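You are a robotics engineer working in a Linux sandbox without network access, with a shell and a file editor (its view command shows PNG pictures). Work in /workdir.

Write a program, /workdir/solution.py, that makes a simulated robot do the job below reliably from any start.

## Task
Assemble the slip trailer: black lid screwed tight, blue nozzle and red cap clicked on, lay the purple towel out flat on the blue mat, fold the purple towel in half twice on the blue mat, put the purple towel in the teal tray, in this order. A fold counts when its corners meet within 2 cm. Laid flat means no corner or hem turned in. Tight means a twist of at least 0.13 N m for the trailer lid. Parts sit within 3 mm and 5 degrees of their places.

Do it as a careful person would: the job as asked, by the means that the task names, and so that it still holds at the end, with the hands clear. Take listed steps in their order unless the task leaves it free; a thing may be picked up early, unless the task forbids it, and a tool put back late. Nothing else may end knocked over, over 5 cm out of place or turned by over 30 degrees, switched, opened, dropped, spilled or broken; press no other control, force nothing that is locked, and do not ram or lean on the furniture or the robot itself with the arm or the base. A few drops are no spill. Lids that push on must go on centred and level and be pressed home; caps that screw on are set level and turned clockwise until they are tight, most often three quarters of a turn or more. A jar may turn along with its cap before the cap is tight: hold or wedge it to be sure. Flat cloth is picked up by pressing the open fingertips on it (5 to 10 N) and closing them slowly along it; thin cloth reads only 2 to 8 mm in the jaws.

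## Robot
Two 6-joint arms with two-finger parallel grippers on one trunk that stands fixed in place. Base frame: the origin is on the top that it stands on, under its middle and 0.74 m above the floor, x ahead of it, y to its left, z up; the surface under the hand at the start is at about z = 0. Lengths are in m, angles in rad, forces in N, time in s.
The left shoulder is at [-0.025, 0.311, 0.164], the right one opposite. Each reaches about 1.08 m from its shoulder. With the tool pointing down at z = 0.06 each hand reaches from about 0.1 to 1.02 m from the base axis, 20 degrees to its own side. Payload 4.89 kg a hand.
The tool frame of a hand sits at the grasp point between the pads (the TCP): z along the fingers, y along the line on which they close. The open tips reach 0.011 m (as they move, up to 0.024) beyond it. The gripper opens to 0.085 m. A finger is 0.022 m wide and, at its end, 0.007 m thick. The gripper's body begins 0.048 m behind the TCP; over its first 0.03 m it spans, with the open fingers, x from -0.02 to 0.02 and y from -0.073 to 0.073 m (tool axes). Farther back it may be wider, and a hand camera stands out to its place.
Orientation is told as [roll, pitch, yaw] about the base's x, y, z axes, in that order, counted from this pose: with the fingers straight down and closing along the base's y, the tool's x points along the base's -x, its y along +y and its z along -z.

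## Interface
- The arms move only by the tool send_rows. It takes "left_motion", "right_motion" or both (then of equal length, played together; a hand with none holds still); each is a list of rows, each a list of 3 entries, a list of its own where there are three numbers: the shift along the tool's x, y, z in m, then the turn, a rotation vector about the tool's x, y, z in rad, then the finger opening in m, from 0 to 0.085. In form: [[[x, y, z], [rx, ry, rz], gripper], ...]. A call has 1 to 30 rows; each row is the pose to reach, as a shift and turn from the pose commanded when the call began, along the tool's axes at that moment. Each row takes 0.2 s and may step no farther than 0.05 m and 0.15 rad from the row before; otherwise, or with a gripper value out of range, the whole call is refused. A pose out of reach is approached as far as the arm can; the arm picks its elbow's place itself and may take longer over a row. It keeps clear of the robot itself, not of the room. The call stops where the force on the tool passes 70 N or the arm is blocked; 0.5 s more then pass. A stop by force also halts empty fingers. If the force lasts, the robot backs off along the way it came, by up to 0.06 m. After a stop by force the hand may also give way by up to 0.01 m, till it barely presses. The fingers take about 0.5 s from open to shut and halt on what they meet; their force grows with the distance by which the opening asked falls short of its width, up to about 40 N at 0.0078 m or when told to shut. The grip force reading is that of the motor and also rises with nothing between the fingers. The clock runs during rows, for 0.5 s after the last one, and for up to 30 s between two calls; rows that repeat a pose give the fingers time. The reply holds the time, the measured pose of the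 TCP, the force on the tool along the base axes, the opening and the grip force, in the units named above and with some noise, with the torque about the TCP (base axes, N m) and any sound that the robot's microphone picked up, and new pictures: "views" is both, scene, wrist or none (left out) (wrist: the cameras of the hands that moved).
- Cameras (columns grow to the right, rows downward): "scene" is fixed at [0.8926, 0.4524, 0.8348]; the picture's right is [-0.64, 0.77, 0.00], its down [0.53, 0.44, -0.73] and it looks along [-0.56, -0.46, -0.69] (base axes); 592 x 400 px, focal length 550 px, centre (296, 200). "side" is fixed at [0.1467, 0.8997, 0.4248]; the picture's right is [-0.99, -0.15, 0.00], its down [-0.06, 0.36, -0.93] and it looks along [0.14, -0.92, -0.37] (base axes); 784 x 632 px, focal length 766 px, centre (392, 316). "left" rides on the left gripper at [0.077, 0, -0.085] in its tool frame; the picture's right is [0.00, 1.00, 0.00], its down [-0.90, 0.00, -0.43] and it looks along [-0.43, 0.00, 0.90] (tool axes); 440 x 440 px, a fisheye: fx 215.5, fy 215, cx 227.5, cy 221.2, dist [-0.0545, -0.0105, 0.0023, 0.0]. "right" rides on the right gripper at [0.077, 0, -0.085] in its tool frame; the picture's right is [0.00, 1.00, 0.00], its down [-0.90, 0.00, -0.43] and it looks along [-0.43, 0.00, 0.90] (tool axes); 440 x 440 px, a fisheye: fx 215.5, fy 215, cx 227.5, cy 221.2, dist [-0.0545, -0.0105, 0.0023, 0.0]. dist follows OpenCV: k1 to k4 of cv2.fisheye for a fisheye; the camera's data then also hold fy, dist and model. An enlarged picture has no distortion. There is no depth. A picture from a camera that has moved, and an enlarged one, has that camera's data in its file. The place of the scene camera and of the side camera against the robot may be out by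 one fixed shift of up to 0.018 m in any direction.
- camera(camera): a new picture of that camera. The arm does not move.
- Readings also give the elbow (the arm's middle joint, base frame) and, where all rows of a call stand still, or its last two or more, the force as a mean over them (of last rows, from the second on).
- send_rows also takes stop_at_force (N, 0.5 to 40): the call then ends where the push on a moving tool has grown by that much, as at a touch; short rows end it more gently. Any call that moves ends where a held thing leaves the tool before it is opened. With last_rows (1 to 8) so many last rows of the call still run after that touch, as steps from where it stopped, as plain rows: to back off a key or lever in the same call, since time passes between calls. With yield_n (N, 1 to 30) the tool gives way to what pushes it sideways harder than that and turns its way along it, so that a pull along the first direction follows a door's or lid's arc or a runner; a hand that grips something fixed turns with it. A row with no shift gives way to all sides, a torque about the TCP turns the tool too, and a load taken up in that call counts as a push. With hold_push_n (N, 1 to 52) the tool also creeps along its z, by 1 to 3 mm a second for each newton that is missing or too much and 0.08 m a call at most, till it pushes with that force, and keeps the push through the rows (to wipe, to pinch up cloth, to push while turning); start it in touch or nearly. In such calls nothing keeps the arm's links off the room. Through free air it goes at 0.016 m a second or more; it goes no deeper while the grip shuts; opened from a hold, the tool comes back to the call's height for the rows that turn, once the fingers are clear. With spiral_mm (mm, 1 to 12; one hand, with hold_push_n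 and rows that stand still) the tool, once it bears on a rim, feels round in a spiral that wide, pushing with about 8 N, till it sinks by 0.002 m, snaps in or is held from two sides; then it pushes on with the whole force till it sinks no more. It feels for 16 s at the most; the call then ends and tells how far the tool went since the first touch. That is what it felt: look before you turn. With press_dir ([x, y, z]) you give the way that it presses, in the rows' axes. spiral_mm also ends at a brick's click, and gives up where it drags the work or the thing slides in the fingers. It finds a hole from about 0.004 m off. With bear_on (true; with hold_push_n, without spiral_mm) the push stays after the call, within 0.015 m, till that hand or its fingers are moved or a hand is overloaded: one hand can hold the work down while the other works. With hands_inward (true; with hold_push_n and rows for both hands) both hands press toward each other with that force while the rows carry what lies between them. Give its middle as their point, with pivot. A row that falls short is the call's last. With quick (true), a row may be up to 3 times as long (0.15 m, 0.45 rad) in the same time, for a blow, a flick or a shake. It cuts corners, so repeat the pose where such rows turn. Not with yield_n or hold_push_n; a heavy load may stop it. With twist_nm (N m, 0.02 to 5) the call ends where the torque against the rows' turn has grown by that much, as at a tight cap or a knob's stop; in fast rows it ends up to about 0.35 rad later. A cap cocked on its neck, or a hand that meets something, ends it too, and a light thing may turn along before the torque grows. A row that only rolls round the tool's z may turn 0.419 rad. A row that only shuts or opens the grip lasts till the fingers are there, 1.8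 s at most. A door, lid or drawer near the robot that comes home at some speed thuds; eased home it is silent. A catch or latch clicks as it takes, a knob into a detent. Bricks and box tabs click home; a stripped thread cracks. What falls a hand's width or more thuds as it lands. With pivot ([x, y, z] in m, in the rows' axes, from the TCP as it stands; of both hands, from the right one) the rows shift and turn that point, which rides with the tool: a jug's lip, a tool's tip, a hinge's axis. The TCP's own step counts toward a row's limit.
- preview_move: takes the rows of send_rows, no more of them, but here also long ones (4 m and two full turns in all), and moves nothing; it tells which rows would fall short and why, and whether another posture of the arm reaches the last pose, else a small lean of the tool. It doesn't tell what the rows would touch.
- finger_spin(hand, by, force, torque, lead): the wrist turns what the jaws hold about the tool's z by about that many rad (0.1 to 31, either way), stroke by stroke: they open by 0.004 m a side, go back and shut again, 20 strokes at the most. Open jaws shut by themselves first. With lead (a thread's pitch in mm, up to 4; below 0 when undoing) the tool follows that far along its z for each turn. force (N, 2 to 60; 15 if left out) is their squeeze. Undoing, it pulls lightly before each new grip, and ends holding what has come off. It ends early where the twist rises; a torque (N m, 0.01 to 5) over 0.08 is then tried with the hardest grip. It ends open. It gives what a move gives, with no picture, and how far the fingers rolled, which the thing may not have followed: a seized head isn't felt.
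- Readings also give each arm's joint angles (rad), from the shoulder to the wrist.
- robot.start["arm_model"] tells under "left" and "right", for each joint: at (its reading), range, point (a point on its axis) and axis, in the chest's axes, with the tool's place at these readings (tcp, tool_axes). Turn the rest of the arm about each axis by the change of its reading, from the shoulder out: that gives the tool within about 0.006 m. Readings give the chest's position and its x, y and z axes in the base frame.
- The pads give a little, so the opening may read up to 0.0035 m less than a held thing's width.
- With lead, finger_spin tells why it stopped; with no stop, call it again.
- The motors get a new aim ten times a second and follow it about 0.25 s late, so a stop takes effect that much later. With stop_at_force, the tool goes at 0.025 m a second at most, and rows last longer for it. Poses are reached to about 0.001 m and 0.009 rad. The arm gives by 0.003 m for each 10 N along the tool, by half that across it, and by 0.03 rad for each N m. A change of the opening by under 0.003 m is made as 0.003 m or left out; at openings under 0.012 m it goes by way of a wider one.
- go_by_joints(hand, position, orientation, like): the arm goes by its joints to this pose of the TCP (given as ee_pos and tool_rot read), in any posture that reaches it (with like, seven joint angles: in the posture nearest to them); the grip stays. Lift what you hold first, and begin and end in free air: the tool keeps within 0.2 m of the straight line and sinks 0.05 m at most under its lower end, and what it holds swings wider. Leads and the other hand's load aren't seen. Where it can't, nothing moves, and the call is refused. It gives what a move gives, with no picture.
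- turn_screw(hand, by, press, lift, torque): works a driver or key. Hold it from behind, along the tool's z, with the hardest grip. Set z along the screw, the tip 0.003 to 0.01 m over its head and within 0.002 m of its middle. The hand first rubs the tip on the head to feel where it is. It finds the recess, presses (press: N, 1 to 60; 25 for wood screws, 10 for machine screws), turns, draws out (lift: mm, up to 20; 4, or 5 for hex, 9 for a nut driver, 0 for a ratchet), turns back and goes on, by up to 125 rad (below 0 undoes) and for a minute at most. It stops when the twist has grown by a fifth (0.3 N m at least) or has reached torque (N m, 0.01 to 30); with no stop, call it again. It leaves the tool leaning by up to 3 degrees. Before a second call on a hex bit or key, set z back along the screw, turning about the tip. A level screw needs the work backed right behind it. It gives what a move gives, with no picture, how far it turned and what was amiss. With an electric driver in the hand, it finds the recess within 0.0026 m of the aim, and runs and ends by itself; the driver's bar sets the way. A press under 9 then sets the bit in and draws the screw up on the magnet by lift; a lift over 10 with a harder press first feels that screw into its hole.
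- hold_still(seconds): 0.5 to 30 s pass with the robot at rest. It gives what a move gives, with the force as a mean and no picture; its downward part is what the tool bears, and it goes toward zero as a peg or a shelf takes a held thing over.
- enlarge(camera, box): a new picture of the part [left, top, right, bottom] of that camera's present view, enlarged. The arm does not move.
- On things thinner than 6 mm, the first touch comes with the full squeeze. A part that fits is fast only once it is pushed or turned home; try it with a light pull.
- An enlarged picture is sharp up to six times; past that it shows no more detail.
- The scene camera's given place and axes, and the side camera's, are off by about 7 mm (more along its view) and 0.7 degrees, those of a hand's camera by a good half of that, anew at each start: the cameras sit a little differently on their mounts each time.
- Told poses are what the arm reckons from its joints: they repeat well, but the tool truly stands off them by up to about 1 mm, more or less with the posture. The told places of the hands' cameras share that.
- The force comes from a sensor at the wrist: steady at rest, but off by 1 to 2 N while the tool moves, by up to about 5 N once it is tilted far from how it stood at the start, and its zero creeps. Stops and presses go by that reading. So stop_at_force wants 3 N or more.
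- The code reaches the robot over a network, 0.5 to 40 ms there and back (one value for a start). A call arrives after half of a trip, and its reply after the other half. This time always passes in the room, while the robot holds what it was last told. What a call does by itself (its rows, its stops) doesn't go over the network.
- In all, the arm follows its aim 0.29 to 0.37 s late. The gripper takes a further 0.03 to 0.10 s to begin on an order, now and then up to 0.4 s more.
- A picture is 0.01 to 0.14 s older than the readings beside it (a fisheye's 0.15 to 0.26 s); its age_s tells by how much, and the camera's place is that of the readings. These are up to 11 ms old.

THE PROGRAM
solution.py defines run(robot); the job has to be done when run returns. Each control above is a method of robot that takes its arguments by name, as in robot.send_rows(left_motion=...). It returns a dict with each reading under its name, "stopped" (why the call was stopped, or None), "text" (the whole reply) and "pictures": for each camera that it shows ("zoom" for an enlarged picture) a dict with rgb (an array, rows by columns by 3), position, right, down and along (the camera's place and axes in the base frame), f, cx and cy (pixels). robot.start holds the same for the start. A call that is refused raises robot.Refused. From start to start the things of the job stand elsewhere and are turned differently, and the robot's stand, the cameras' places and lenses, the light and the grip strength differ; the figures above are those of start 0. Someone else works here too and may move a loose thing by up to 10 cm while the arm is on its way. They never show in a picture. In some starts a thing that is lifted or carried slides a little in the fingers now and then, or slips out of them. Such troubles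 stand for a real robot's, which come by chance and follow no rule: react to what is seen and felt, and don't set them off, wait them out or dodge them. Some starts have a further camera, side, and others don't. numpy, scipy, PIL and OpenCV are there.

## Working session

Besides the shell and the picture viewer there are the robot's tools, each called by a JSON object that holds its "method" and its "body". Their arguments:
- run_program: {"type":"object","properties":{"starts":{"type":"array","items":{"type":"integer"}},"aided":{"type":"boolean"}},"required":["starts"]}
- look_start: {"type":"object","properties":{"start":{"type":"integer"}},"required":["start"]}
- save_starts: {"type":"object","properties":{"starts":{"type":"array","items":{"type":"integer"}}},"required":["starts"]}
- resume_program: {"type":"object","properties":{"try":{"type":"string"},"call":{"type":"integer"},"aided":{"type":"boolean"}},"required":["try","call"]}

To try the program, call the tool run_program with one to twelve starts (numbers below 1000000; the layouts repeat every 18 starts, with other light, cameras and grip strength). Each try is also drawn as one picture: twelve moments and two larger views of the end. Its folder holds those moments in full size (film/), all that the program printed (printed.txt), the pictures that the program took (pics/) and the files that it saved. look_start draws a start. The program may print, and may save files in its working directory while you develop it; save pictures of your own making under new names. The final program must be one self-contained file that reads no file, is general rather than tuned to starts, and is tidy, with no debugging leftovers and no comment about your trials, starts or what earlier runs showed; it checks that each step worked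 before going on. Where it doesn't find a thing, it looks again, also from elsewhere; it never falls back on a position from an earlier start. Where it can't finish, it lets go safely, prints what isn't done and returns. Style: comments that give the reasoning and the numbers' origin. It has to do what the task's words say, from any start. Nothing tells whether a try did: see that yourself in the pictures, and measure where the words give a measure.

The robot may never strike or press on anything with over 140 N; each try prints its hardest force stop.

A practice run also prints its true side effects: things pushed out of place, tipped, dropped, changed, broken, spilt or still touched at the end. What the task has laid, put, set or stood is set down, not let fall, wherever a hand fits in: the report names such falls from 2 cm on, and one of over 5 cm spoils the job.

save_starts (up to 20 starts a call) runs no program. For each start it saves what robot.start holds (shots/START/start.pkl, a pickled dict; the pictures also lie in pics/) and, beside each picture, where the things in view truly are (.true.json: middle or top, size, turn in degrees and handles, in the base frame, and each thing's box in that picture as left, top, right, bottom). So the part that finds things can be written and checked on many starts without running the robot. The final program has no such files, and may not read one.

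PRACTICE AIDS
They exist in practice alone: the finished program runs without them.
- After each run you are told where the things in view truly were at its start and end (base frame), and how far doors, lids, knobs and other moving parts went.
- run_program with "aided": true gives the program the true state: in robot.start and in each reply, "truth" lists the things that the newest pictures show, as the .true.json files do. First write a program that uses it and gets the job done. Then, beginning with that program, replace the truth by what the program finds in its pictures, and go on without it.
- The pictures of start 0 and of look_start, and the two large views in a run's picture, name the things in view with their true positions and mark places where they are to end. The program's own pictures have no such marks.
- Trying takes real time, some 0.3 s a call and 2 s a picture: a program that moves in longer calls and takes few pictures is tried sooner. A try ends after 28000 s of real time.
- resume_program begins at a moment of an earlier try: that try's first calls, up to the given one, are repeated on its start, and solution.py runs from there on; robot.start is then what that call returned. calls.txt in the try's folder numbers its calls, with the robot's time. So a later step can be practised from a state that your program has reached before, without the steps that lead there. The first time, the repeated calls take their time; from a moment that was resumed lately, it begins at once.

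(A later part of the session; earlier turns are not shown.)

View /workdir/v/m.png

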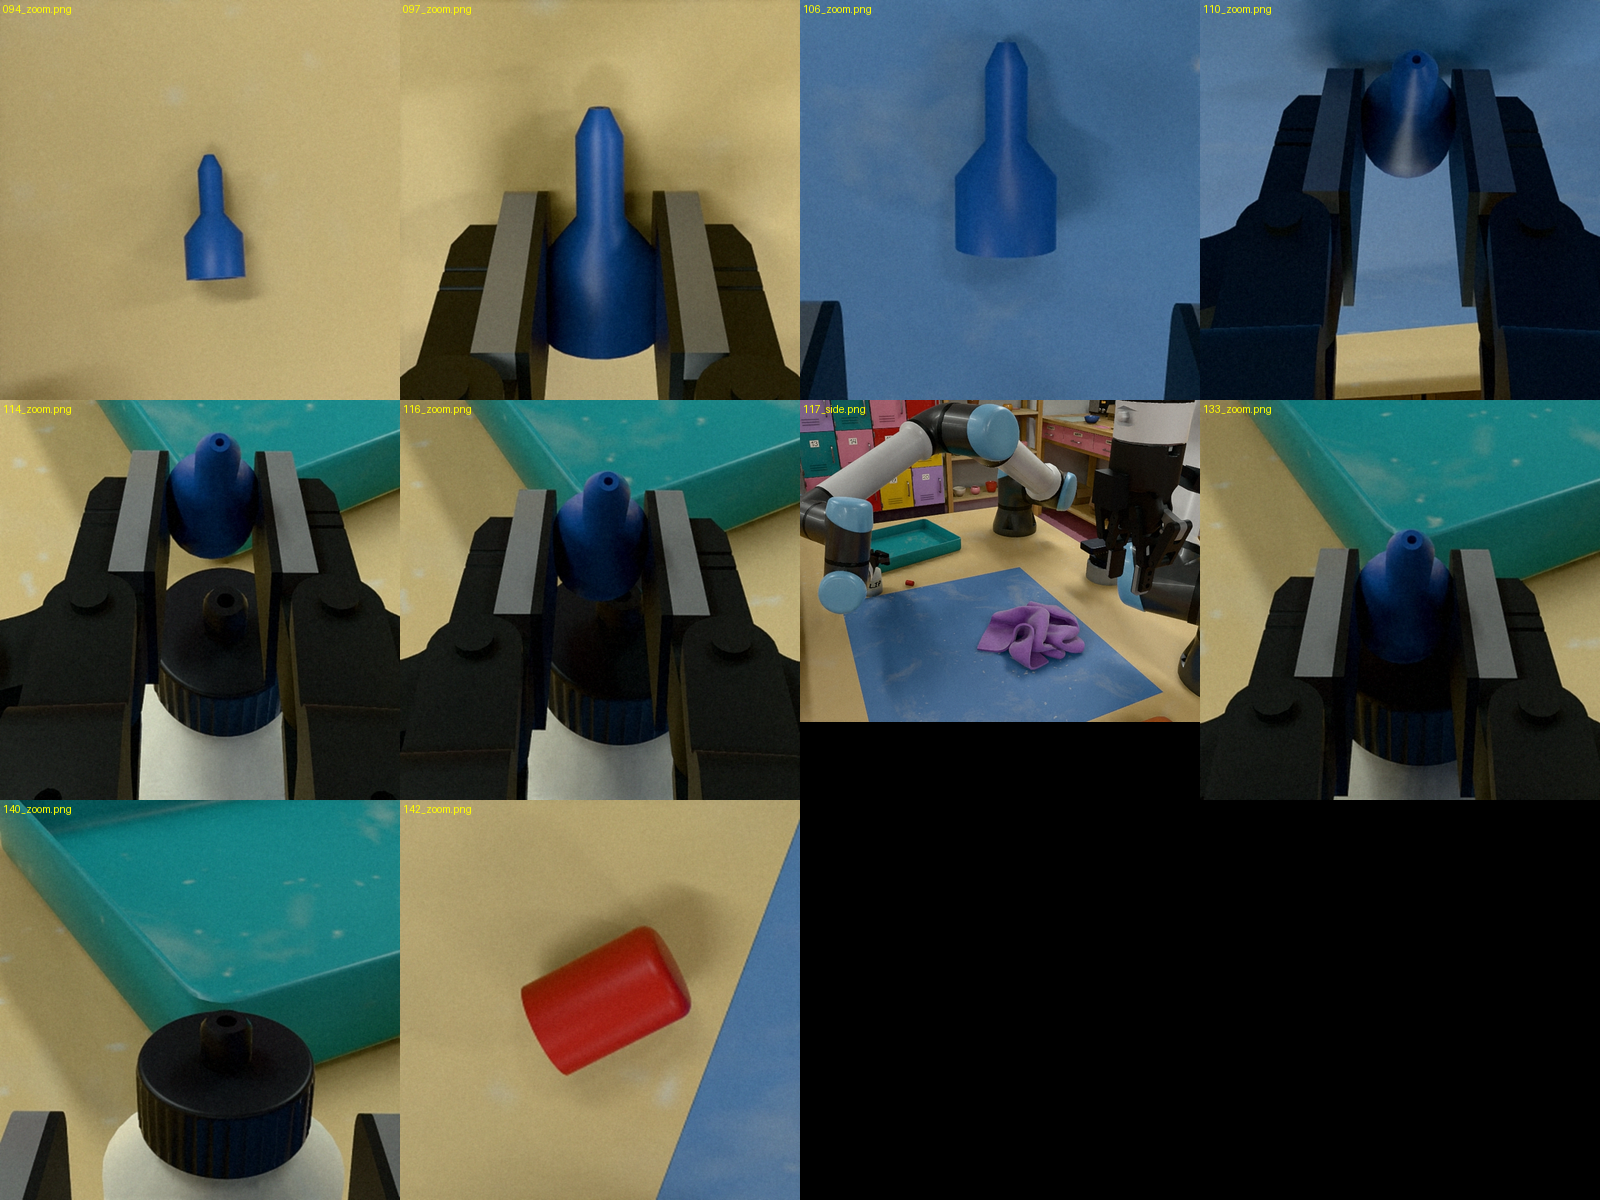

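```bash
cd /workdir && cat src/base0.py && cat src/kin0.py
```

```text
import math, time, pickle, re
import numpy as np, cv2
from scipy.spatial.transform import Rotation as Rot
np.set_printoptions(precision=4, suppress=True, linewidth=200)
DOWN = np.diag([-1.0, 1.0, -1.0]); UP=np.array([0,0,1.0])
def rpy_to_R(rpy): return Rot.from_euler('xyz', rpy).as_matrix() @ DOWN
def R_to_rpy(R): return Rot.from_matrix(R @ DOWN).as_euler('xyz')
def rv(v): return Rot.from_rotvec(v).as_matrix()
def log(R): return Rot.from_matrix(R).as_rotvec()
def Rz(a): return rv([0,0,a])
def Ry(a): return rv([0,a,0])
def Rx(a): return rv([a,0,0])
def down(yaw=0.0, pitch=0.0, roll=0.0): return Rz(yaw) @ Ry(pitch) @ Rx(roll) @ DOWN
def V(*a): return np.array(a,float)
def unit(v): return np.asarray(v,float)/np.linalg.norm(v)
QUIET=False
class Bot:
    def __init__(s, robot):
        s.r = robot; s.last = robot.start; s.grip = {}
        for h in ('left','right'):
            g=s.last[h+'_finger_gap']
            s.grip[h] = 0.0 if s.last[h+'_finger_force']>10 else min(0.085, g)
    def pose(s, h): return np.array(s.last[h+'_ee_pos']), rpy_to_R(s.last[h+'_tool_rot'])
    def p(s,h): return s.pose(h)[0]
    def R(s,h): return s.pose(h)[1]
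    def path(s, ways, step=0.04, turn=0.13, hold=0, **kw):
        """ways: hand -> list of (p,R,g), None keeps"""
        poses={h:[] for h in ways}; cur={h:(*s.pose(h),s.grip[h]) for h in ways}
        for i in range(len(next(iter(ways.values())))):
            nxt={h:tuple(c if v is None else (np.array(v,float) if k<2 else v) for k,(c,v) in enumerate(zip(cur[h],(list(ways[h][i])+[None,None])[:3]))) for h in ways}
            w={h:log(cur[h][1].T@nxt[h][1]) for h in ways}
            n=max([1]+[max(math.ceil(np.linalg.norm(nxt[h][0]-cur[h][0])/step), math.ceil(np.linalg.norm(w[h])/turn)) for h in ways])
            for h in ways:
                for k in range(1,n+1):
                    poses[h].append((cur[h][0]+(nxt[h][0]-cur[h][0])*k/n, cur[h][1]@rv(w[h]*k/n), nxt[h][2]))
            cur=nxt
        for h in ways: poses[h]+=[poses[h][-1]]*hold
        N=len(poses[h]); ch=math.ceil(N/math.ceil(N/30))
        for a in range(0,N,ch):
            args={}
            for h in ways:
                p0,R0=s.pose(h)
                args[h+'_motion']=[[(R0.T@(p-p0)).tolist(), log(R0.T@R).tolist(), float(g)] for p,R,g in poses[h][a:a+ch]]
                s.grip[h]=poses[h][a:a+ch][-1][2]
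            s.last=s.r.send_rows(**args,**kw)
            err=max(np.linalg.norm(s.p(h)-poses[h][a:a+ch][-1][0]) for h in ways)
            for h in ways: s.log(h)
            if s.last['stopped'] or err>0.008:
                s.extra(); return s.last
        return s.last
    def extra(s):
        x=[l[:150] for l in s.last['text'].split('\n') if not re.match(r'(left_|right_|chest|time|left joints|right joints)',l)]
        if x: print('   >>',x)
    def move(s,h,p=None,R=None,g=None,**kw): return s.path({h:[(p,R,g)]},**kw)
    def rel(s, rows, **kw):
        """rows: hand -> list of (shift in base axes, g)"""
        args={}
        for h,rs in rows.items():
            R=s.R(h); args[h+'_motion']=[[(R.T@np.array(d,float)).tolist(),[0,0,0],float(g)] for d,g in rs]; s.grip[h]=rs[-1][1]
        s.last=s.r.send_rows(**args,**kw)
        for h in rows: s.log(h)
        s.extra(); return s.last
    def call(s,name,h=None,**kw):
        if h: kw['hand']=h
        s.last=getattr(s.r,name)(**kw)
        for k in ([h] if h else ['left','right']): s.log(k)
        s.extra(); return s.last
    def log(s,h):
        if QUIET: return
        l=s.last
        print(h[0], 't',l['time'], l[h+'_ee_pos'], l[h+'_tool_rot'], 'F',l[h+'_contact_force'],'T',l[h+'_torque'],'gap',l[h+'_finger_gap'],l[h+'_finger_force'], 'STOP' if l['stopped'] else '')
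    def pic(s, cam):
        o = s.r.camera(camera=cam); s.tr=o; return o['pictures'][cam]
    def zoom(s, cam, box):
        o = s.r.enlarge(camera=cam, box=[int(b) for b in box]); s.tr=o; return o['pictures']['zoom']
    def cam(s,h):
        pp,RR=s.pose(h)
        return dict(position=pp+RR@V(0.077,0,-0.085),right=RR[:,1],down=RR@V(-0.903,0,-0.43),along=RR@V(-0.43,0,0.903),f=215.5,fy=215,cx=227.5,cy=221.2,dist=[-0.0545,-0.0105,0.0023,0],model='fisheye')
    def zoom_at(s,h,P,w):
        u=np.clip(project(s.cam(h),P),w,440-w); return s.zoom(h,[u[0]-w,u[1]-w,u[0]+w,u[1]+w])
def project(pic, P):
    P=np.asarray(P,float); d=P-pic['position']
    x,y,z = d@pic['right'], d@pic['down'], d@pic['along']
    if pic.get('model')=='fisheye':
        r=np.hypot(x,y)+1e-12; t=np.arctan2(r,z); k=pic['dist']
        td=t*(1+k[0]*t**2+k[1]*t**4+k[2]*t**6+k[3]*t**8)
        return np.stack([pic['cx']+pic['f']*td*x/r, pic['cy']+pic['fy']*td*y/r],-1)
    return np.stack([pic['cx']+pic['f']*x/z, pic['cy']+pic.get('fy',pic['f'])*y/z],-1)
def truth(o, name):
    r=[x for x in o['truth'] if x['name']==name]
    return r[-1] if r else None
def towel(b,cam='scene'):
    b.pic(cam); t=truth(b.tr,'purple towel'); print('TOWEL',t and {k:t.get(k) for k in ('own_corners','lies_open','top_z')}); return t
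def sweep(b, fns, T, **kw):
    """fns: hand -> f(s) giving (p,R) for s in 0..1; eased over T seconds"""
    n=int(round(T/0.2)); ss=0.5-0.5*np.cos(np.pi*np.arange(1,n+1)/n)
    return b.path({h:[(*f(x),None) for x in ss] for h,f in fns.items()}, step=0.0499, turn=0.149, **kw)
def ease(b, goals, T=None, **kw):
    fns={}; TT=1.2
    for h,(p,R) in goals.items():
        p0,R0=b.pose(h); p=p0 if p is None else np.array(p,float); w=log(R0.T@(R0 if R is None else R))
        fns[h]=(lambda x,p0=p0,R0=R0,p=p,w=w:(p0+(p-p0)*x,R0@rv(w*x)))
        TT=max(TT,np.linalg.norm(p-p0)/0.13,np.linalg.norm(w)/0.45)
    return sweep(b,fns,T or TT,**kw)
def pinch(b, spots, g=0.04, push=6, ztouch=0.036):
    b.path({h:[(V(*b.p(h)[:2],max(0.16,b.p(h)[2])),None,g),(V(c[0],c[1],0.16),down(y),g),(V(c[0],c[1],ztouch),None,None)] for h,(c,y) in spots.items()})
    for h,(c,y) in spots.items():
        b.move(h,V(c[0],c[1],0.01),down(y),stop_at_force=3,step=0.01)
        b.rel({h:[([0,0,0],x) for x in (g,g,*np.arange(g-0.007,0.0119,-0.007),0,0)]},hold_push_n=push)
def overview(b,h='left',p=(0.42,0.125,0.38)):
    b.move(h,V(*p),down(),0.085); return towel(b,h)
def wrap(a,c=0.0,period=2*np.pi): return c+(a-c+period/2)%period-period/2
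def hem_pinch(b, spots, g=0.036, push=6, ztouch=0.036, inset=0.005):
    """spots: hand -> (point on hem, outward unit vector, yaw)"""
    cs={h:(c-n*(inset+g/2),y) for h,(c,n,y) in spots.items()}
    b.path({h:[(V(*b.p(h)[:2],max(0.16,b.p(h)[2])),None,g),(V(c[0],c[1],0.16),down(y),g),(V(c[0],c[1],ztouch),None,None)] for h,(c,y) in cs.items()})
    for h,(c,y) in cs.items():
        n=spots[h][1]
        b.move(h,V(c[0],c[1],0.01),down(y),stop_at_force=3,step=0.01)
        b.rel({h:[(-n*(g-max(x,0.006))/2,x) for x in (g,g,*np.arange(g-0.006,0.0119,-0.006),0,0)]},hold_push_n=push)
def flat(v): return V(v[0],v[1],0)
def perp(v): return V(-v[1],v[0],0)
def ang(v): return math.atan2(v[1],v[0])
def release(b,hs,g=0.04):
    b.path({h:[(None,None,g)] for h in hs},hold=1)
    b.path({h:[(b.p(h)+V(0,0,0.15),None,g)] for h in hs})
BOTH=('left','right')
def tip(g): return 0.011+math.sqrt(0.0575**2-(g/2-0.0055)**2)-0.044
def twist(b,h,a,g,n=None,hold=0,**kw):
    n=n or max(1,math.ceil(abs(a)/0.1))
    return b.call('send_rows',**{h+'_motion':[[[0,0,0],[0,0,a*min(k,n)/n],g] for k in range(1,n+1+hold)]},**kw)
MIRROR={'right':V(1,1,1),'left':V(1,-1,1)}
FOOT=V(0.06,-0.42,0.164)
def fk(h,q):
    u=V(math.cos(q[0]),math.sin(q[0]),0); v=V(-u[1],u[0],0)
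    E=FOOT+0.425*(math.sin(q[1])*u+math.cos(q[1])*UP)
    W1=E+0.392*(math.sin(q[1]+q[2])*u+math.cos(q[1]+q[2])*UP)
    n=math.cos(q[3])*u+math.sin(q[3])*UP
    z=math.sin(q[4])*np.cross(v,n)+math.cos(q[4])*v
    x=-math.cos(q[5])*n-math.sin(q[5])*np.cross(z,n)
    W=W1+0.134*v+0.1*n
    m=MIRROR[h]; x,z=x*m,z*m
    return (W*m+0.2423*z), np.column_stack([x,np.cross(z,x),z])
def ik(h,p,R):
    m=MIRROR[h]; x,z=R[:,0]*m,R[:,2]*m
    W=p*m-0.2423*z-FOOT; r=math.hypot(W[0],W[1])
    if r<0.15: return None
    q1=math.atan2(W[1],W[0])-math.asin(0.134/r)
    u=V(math.cos(q1),math.sin(q1),0); v=V(-u[1],u[0],0)
    n=unit(np.cross(z,v)); W1=W-0.1*n; a,c=W1@u,W1[2]
    k=(a*a+c*c-0.425**2-0.392**2)/(2*0.425*0.392)
    if abs(k)>1: return None
    q3=math.acos(k); q2=math.atan2(a,c)-math.atan2(0.392*math.sin(q3),0.425+0.392*k)
    return V(q1,q2,q3,math.atan2(n[2],n@u),math.acos(z@v),math.atan2(-x@np.cross(z,n),-x@n))
def travel(b,h,p,R,g=None,z=0.2,**kw):
    p0,R0=b.pose(h); p=np.array(p,float)
    a=V(p0[0],p0[1],max(z,p0[2])); c=V(p[0],p[1],max(z,p[2]))
    q0,q1=ik(h,a,R0),ik(h,c,R); print('   q',q1)
    n=max(2,math.ceil(np.abs(q1-q0).max()/0.1))
    return b.path({h:[(a,R0,g)]+[(*fk(h,q0+(q1-q0)*k/n),g) for k in range(1,n+1)]+[(p,R,g)]},step=0.049,turn=0.149,**kw)
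```

```bash
cd /workdir && ls exp runs src && cat exp/e10.py && cat exp/e3.py && cat topmap.py mont.py last.sh
```

```text
exp:
e1.py
e10.py
e2.py
e3.py
e4.py
e5.py
e6.py
e7.py
e8.py
e9.py

runs:
002_start2
003_start2
004_start2
005_start2
006_start2
007_start2
008_start2
009_start2
010_start2
011_start2

src:
base0.py
kin0.py
def tt(b,cam='scene',names=('trailer nozzle','nozzle cap','trailer lid')):
    if cam: b.pic(cam)
    print('   T',[(t['name'][-6:],t['centre'],t['yaw'],t['tilt']) for t in b.tr['truth'] if t['name'] in names])
def pickpose(c,yaw,al,uL,g):
    # c: point on the table under the part's base centre; tip direction yaw
    d=V(math.cos(yaw),math.sin(yaw),0); R=down(yaw+np.pi,-al)
    R=down(yaw+np.pi,-al); Lc=c+d*uL+V(0,0,0.001)
    return Lc-R[:,0]*0.011-R[:,2]*tip(g),R
def insert(b,h,base,axis_local,B,zs,name):
    # base: base centre in tool frame; axis_local
    yaw=-np.pi/2-0.25; f=V(math.cos(yaw),math.sin(yaw),0)
    th=math.atan2(axis_local[0],-axis_local[2])
    R=down(yaw+np.pi,th); print('axis',R@axis_local,'tilt',math.degrees(th))
    P=lambda z:B+V(0,0,z)-R@base
    travel(b,h,P(zs+0.03),R,z=0.2); b.move(h,P(zs+0.02),R)
    b.zoom_at(h,B+V(0,0,zs+0.015),55); tt(b,None)
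    b.move(h,P(zs+0.004),R); b.zoom_at(h,B+V(0,0,zs+0.01),55); tt(b,None); b.pic('side')
    b.move(h,P(zs-0.03),R,step=0.002,stop_at_force=4); print('   base z',(b.p(h)+R@base)[2])
    for k in range(14):
        b.rel({h:[((0,0,-0.001),0.0)]}); print('   base z',(b.p(h)+R@base)[2])
        if b.last[h+'_contact_force'][2]>38: break
    b.zoom_at(h,B+V(0,0,zs+0.01),55); tt(b,None)
    for k in range(3):
        F=b.last[h+'_contact_force'][2]
        if F>3: b.rel({h:[((0,0,0.00015*F),0.0)]})
    b.move(h,g=0.04,hold=1)
    b.move(h,b.p(h)-R[:,2]*0.05); b.zoom_at(h,B+V(0,0,zs+0.01),45); tt(b,None)
def run(robot):
    b=Bot(robot); h='right'
    B=V(0.585,-0.174,0)
    b.rel({h:[((0,0,0.0185),0.0)]})
    b.move(h,g=0.046,hold=1); b.move(h,b.p(h)+V(0,0,0.1))
    travel(b,h,V(0.2,-0.85,0.3),down(-1.3))
    N=V(0.222,-0.265,0); y=math.radians(170); d=V(math.cos(y),math.sin(y),0)
    travel(b,'left',N-0.008*d+V(0,0,0.05),down(y-np.pi),0.04)
    b.zoom_at('left',N,40); tt(b,None)
    b.move('left',N-0.008*d+V(0,0,tip(0.017)+0.0015),down(y-np.pi)); b.move('left',g=0,hold=2)
    b.zoom_at('left',N,50); tt(b,None)
    travel(b,'left',V(0.5,0.0,tip(0.017)+0.002),down(0.6),z=0.06); b.move('left',g=0.04,hold=2)
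    travel(b,'left',V(0.35,0.45,0.3),down())
    travel(b,h,V(0.5,0.0,0.08),down(0.6),0.04)
    b.zoom_at(h,V(0.5,0,0),40); tt(b,None); t=truth(b.tr,'trailer nozzle')
    y=math.radians(t['yaw']); d=V(math.cos(y),math.sin(y),0); ti=math.radians(t['tilt']); ax=d*math.sin(ti)+UP*math.cos(ti)
    base=V(*t['centre'][:2],0.0074)-0.017*ax
    p,R=pickpose(flat(base),y,math.radians(25),0.0198,0.017)
    b.move(h,p+V(0,0,0.02),R); b.move(h,p,R); b.move(h,g=0,hold=2); b.zoom_at(h,base,55); tt(b,None)
    p,R=b.pose(h)
    insert(b,h,R.T@(base-p),R.T@ax,B,0.096,'nozzle')
    travel(b,h,V(0.487,-0.168,0.1),down(0.3),0.04,z=0.22)
    b.zoom_at(h,V(0.487,-0.168,0),30); tt(b,None)
def run(robot):
    b=Bot(robot); t=truth(robot.start,'purple towel'); C=np.array(t['own_corners']); M=np.array(truth(robot.start,'blue mat')['top'])
    pinch(b,{'left':(C[2]+V(-0.02,0.002,0),0.0)})
    ease(b,{'left':(V(0.33,0.16,0.52),None)})
    ease(b,{'left':(M+V(-0.02,-0.14,0.52),down(np.pi/2))})
    ease(b,{'left':(M+V(-0.02,-0.14,0.47),None)})
    towel(b)
    p0=b.p('left')
    sweep(b,{'left':lambda s:(p0+V(0,0.40*s,-0.36*s**1.2),down(np.pi/2))},4)
    t=towel(b); C=np.array(t['own_corners'])
    b.move('right',V(M[0],M[1]-0.15,0.25),down(-np.pi/2),0.04); b.pic('right')
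    d=unit((C[0]-b.p('left'))*V(1,1,0))
    pinch(b,{'right':(C[0]-0.022*d,math.atan2(d[1],d[0]))})
    b.pic('right')
    ease(b,{'left':(M+V(0.12,0.23,0.3),down(np.pi/2)),'right':(M+V(0.12,-0.17,0.3),down(-np.pi/2))})
    towel(b)
    for k in range(4):
        b.move('right',b.p('right')+V(0,-0.012,0),hold=3); b.log('left')
        if abs(b.last['right_contact_force'][1])>2: break
    towel(b); b.pic('side')
    ease(b,{h:(b.p(h)*V(1,1,0)+V(0,0,0.235),None) for h in ('left','right')})
    ease(b,{h:(b.p(h)*V(1,1,0)+V(-0.26,0,0.035),None) for h in ('left','right')},T=3)
    towel(b)
    b.path({h:[(None,None,0.04)] for h in ('left','right')},hold=2)
    b.path({h:[(b.p(h)+V(0,0,0.2),None,0.04)] for h in ('left','right')})
    b.move('right',V(0.42,-0.3,0.3),down())
    overview(b)
import sys,pickle,json; sys.path.insert(0,'src')
from base0 import *
from PIL import Image
def load(f):
    p=json.load(open(f.replace('.png','.json'))); p={k:(np.array(v) if isinstance(v,list) else v) for k,v in p.items()}; p['rgb']=np.array(Image.open(f).convert('RGB')); return p
def rect(pic,z=0.0,x=(-0.15,0.95),y=(-0.75,0.8),res=0.002,grid=True):
    X,Y=np.meshgrid(np.arange(x[0],x[1],res),np.arange(y[0],y[1],res),indexing='ij')
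    P=np.stack([X,Y,X*0+z],-1); u=project(pic,P).astype(np.float32)
    im=cv2.remap(pic['rgb'],u[...,0],u[...,1],cv2.INTER_LINEAR)
    if grid:
        for v in np.arange(-1,1,0.1):
            r=int(round((v-x[0])/res)); c=int(round((v-y[0])/res))
            if 0<=r<im.shape[0]: im[r,::3]=0; cv2.putText(im,'%.1f'%v,(2,r),0,0.4,(255,0,0))
            if 0<=c<im.shape[1]: im[::3,c]=0; cv2.putText(im,'%.1f'%v,(c,12),0,0.4,(255,0,0))
    return im
if __name__=='__main__':
    a=rect(load('runs/004_start2/pics/038_left.png')); b=rect(load('shots/16/pics/000_scene.png'))
    c=rect(load('shots/15/pics/000_left.png')); d=rect(load('shots/10/pics/000_left.png'))
    Image.fromarray(np.vstack([np.hstack([a,b]),np.hstack([c,d])])).save('v/m.png')
import sys,glob
from PIL import Image, ImageDraw
out=sys.argv[1]; cols=int(sys.argv[2]); size=int(sys.argv[3]); fs=sys.argv[4:]
ims=[Image.open(f).convert('RGB') for f in fs]
ims=[i.resize((size,int(i.height*size/i.width)),Image.LANCZOS) for i in ims]
h=max(i.height for i in ims)
W=Image.new('RGB',(size*cols,h*((len(ims)+cols-1)//cols)))
for k,(i,f) in enumerate(zip(ims,fs)):
    ImageDraw.Draw(i).text((3,3),f.split('/')[-1],fill=(255,255,0))
    W.paste(i,((k%cols)*size,(k//cols)*h))
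W.save(out)
#!/bin/bash
# montage of the last run's pictures: last.sh COLS SIZE [grep pattern]
R=$(ls -d /workdir/runs/* | tail -1); date; echo $R
python3 /workdir/mont.py /workdir/v/m.png ${1:-4} ${2:-400} $(ls $R/pics/*.png | grep -v /000_ | grep -E "${3:-.}")
```

```bash
cd /workdir && python3 mont.py v/m.png 2 700 start0/pics/000_scene.png start0/pics/000_side.png start0/pics/000_left.png start0/pics/000_right.png && ls runs/011_start2/pics runs/009_start2/pics && cat shots/2/pics/000_scene.true.json | head -c 5000
```

```text
runs/009_start2/pics:
063_scene.json
063_scene.png
065_scene.json
065_scene.png
067_scene.json
067_scene.png
069_scene.json
069_scene.png
071_scene.json
071_scene.png
073_scene.json
073_scene.png
075_scene.json
075_scene.png
077_scene.json
077_scene.png
079_scene.json
079_scene.png
081_scene.json
081_scene.png

runs/011_start2/pics:
085_scene.json
085_scene.png
094_zoom.json
094_zoom.png
097_zoom.json
097_zoom.png
106_zoom.json
106_zoom.png
110_zoom.json
110_zoom.png
114_zoom.json
114_zoom.png
116_zoom.json
116_zoom.png
117_side.json
117_side.png
133_zoom.json
133_zoom.png
140_zoom.json
140_zoom.png
142_zoom.json
142_zoom.png
{"time_s": 0.0, "things": [{"name": "slip trailer bottle", "centre": [0.579, -0.176, 0.042], "size": [0.052, 0.052, 0.084], "yaw": -90.0, "tilt": 0, "foot_top_z": [0.0, 0.084], "box": [293, 268, 324, 318]}, {"name": "trailer lid", "centre": [0.358, -0.207, 0.013], "size": [0.035, 0.035, 0.025], "yaw": -66.0, "tilt": 0, "foot_top_z": [0.0, 0.025], "box": [276, 215, 293, 232]}, {"name": "trailer nozzle", "centre": [0.222, -0.265, 0.007], "size": [0.018, 0.018, 0.034], "yaw": 170.0, "tilt": 107, "foot_top_z": [-0.007, 0.021], "box": [251, 183, 259, 192]}, {"name": "nozzle cap", "centre": [0.487, -0.168, 0.008], "size": [0.015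, 0.015, 0.02], "yaw": 136.0, "tilt": 90, "foot_top_z": [0.0, 0.015], "box": [302, 261, 314, 270]}, {"name": "purple towel", "centre": [0.3, 0.172, 0.021], "corners": [[0.402, 0.115, 0.003], [0.369, 0.257, 0.012], [0.239, 0.245, 0.012], [0.239, 0.074, 0.003]], "top_z": 0.062, "own_corners": [[0.219, 0.154, 0.003], [0.323, 0.248, 0.004], [0.432, 0.155, 0.003], [0.239, 0.074, 0.003]], "lies_open": 0.29, "box": [404, 167, 506, 242]}, {"name": "blue mat", "top": [0.42, 0.125, 0.0], "size": [0.55, 0.48], "yaw": -90.0}, {"name": "teal tray", "top": [0.451, -0.405, 0.004], "size": [0.218, 0.278], "yaw": -76.0}, {"name": "teal tray", "centre": [0.451, -0.405, 0.02], "size": [0.29, 0.23, 0.04], "yaw": 14.0, "tilt": 0, "foot_top_z": [0.0, 0.04], "box": [115, 193, 259, 332]}]}
```

View /workdir/v/m.png

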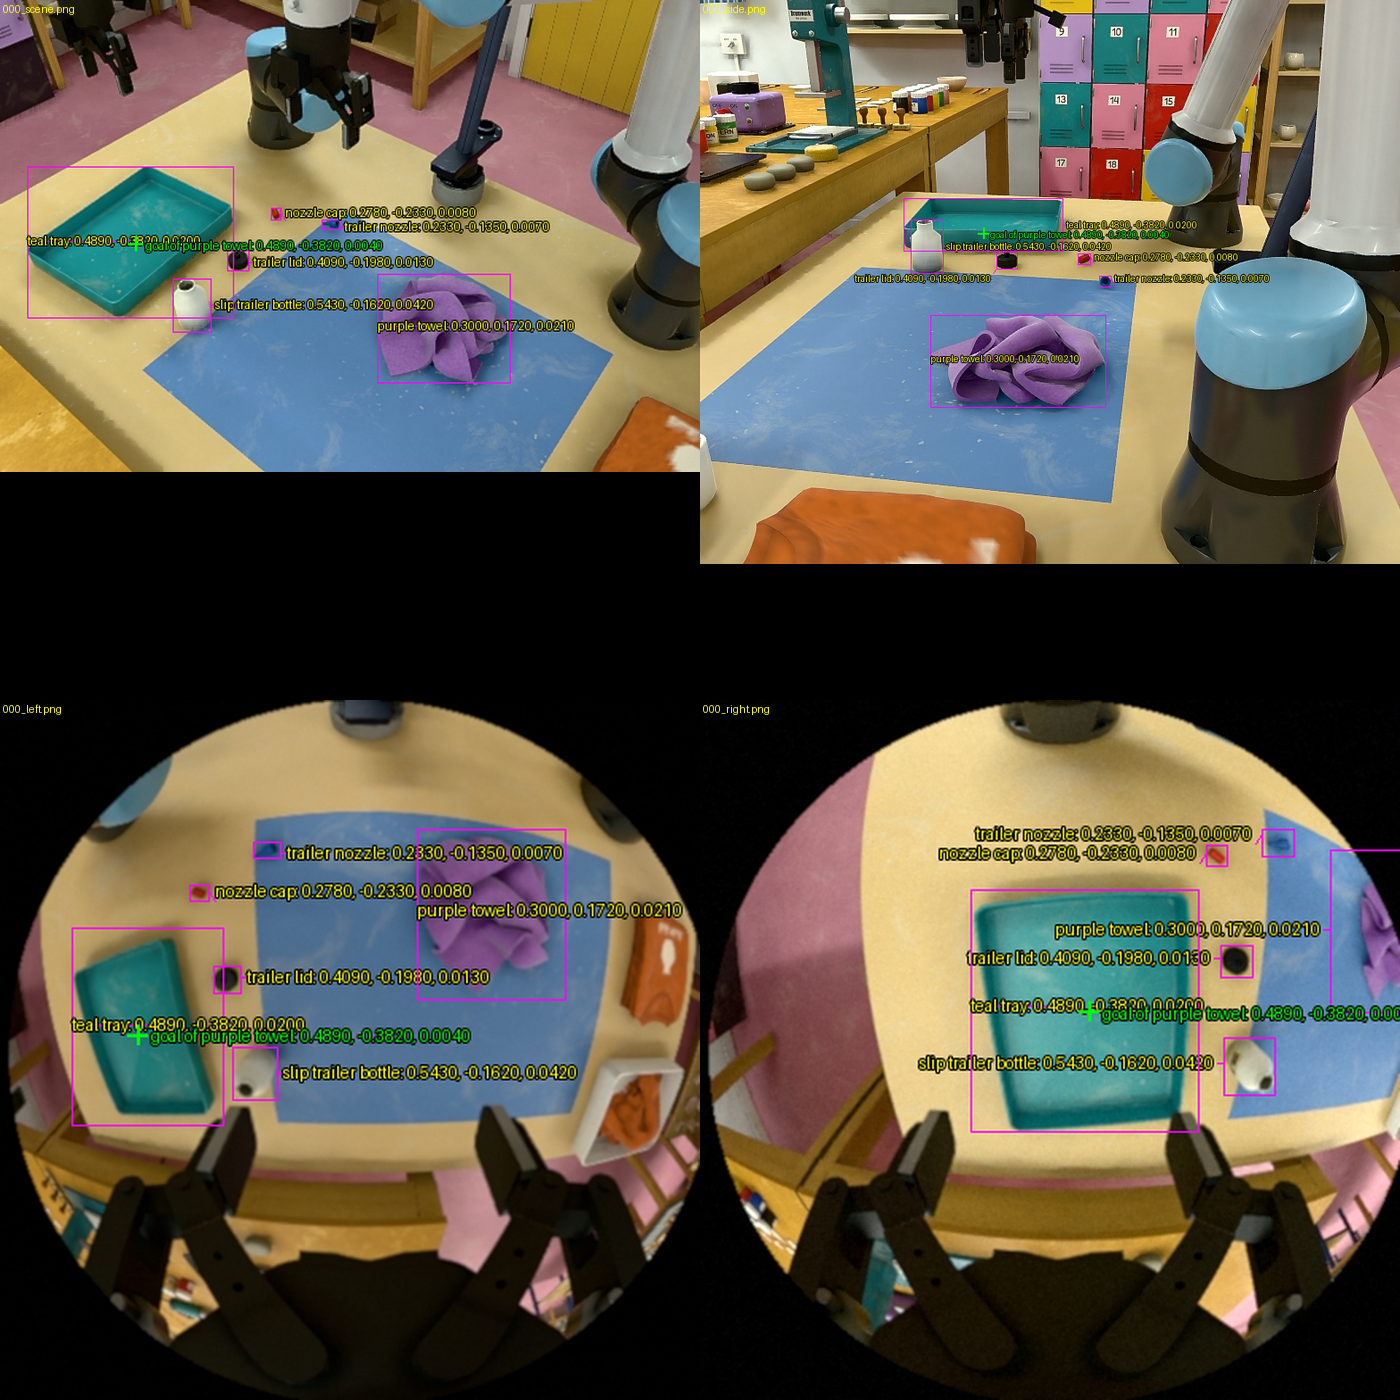

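```bash
cd /workdir && python3 mont.py v/m.png 3 440 runs/011_start2/pics/*zoom.png && cat runs/011_start2/pics/106_zoom.json
```

```text
{"position": [0.4373, -0.0425, 0.1642], "right": [-0.5615, 0.8275, -0.0032], "down": [0.746, 0.5079, 0.4308], "along": [0.3581, 0.2395, -0.9024], "f": 1150.4, "cx": 216.8, "cy": 232.2, "age_s": 0.204}
```

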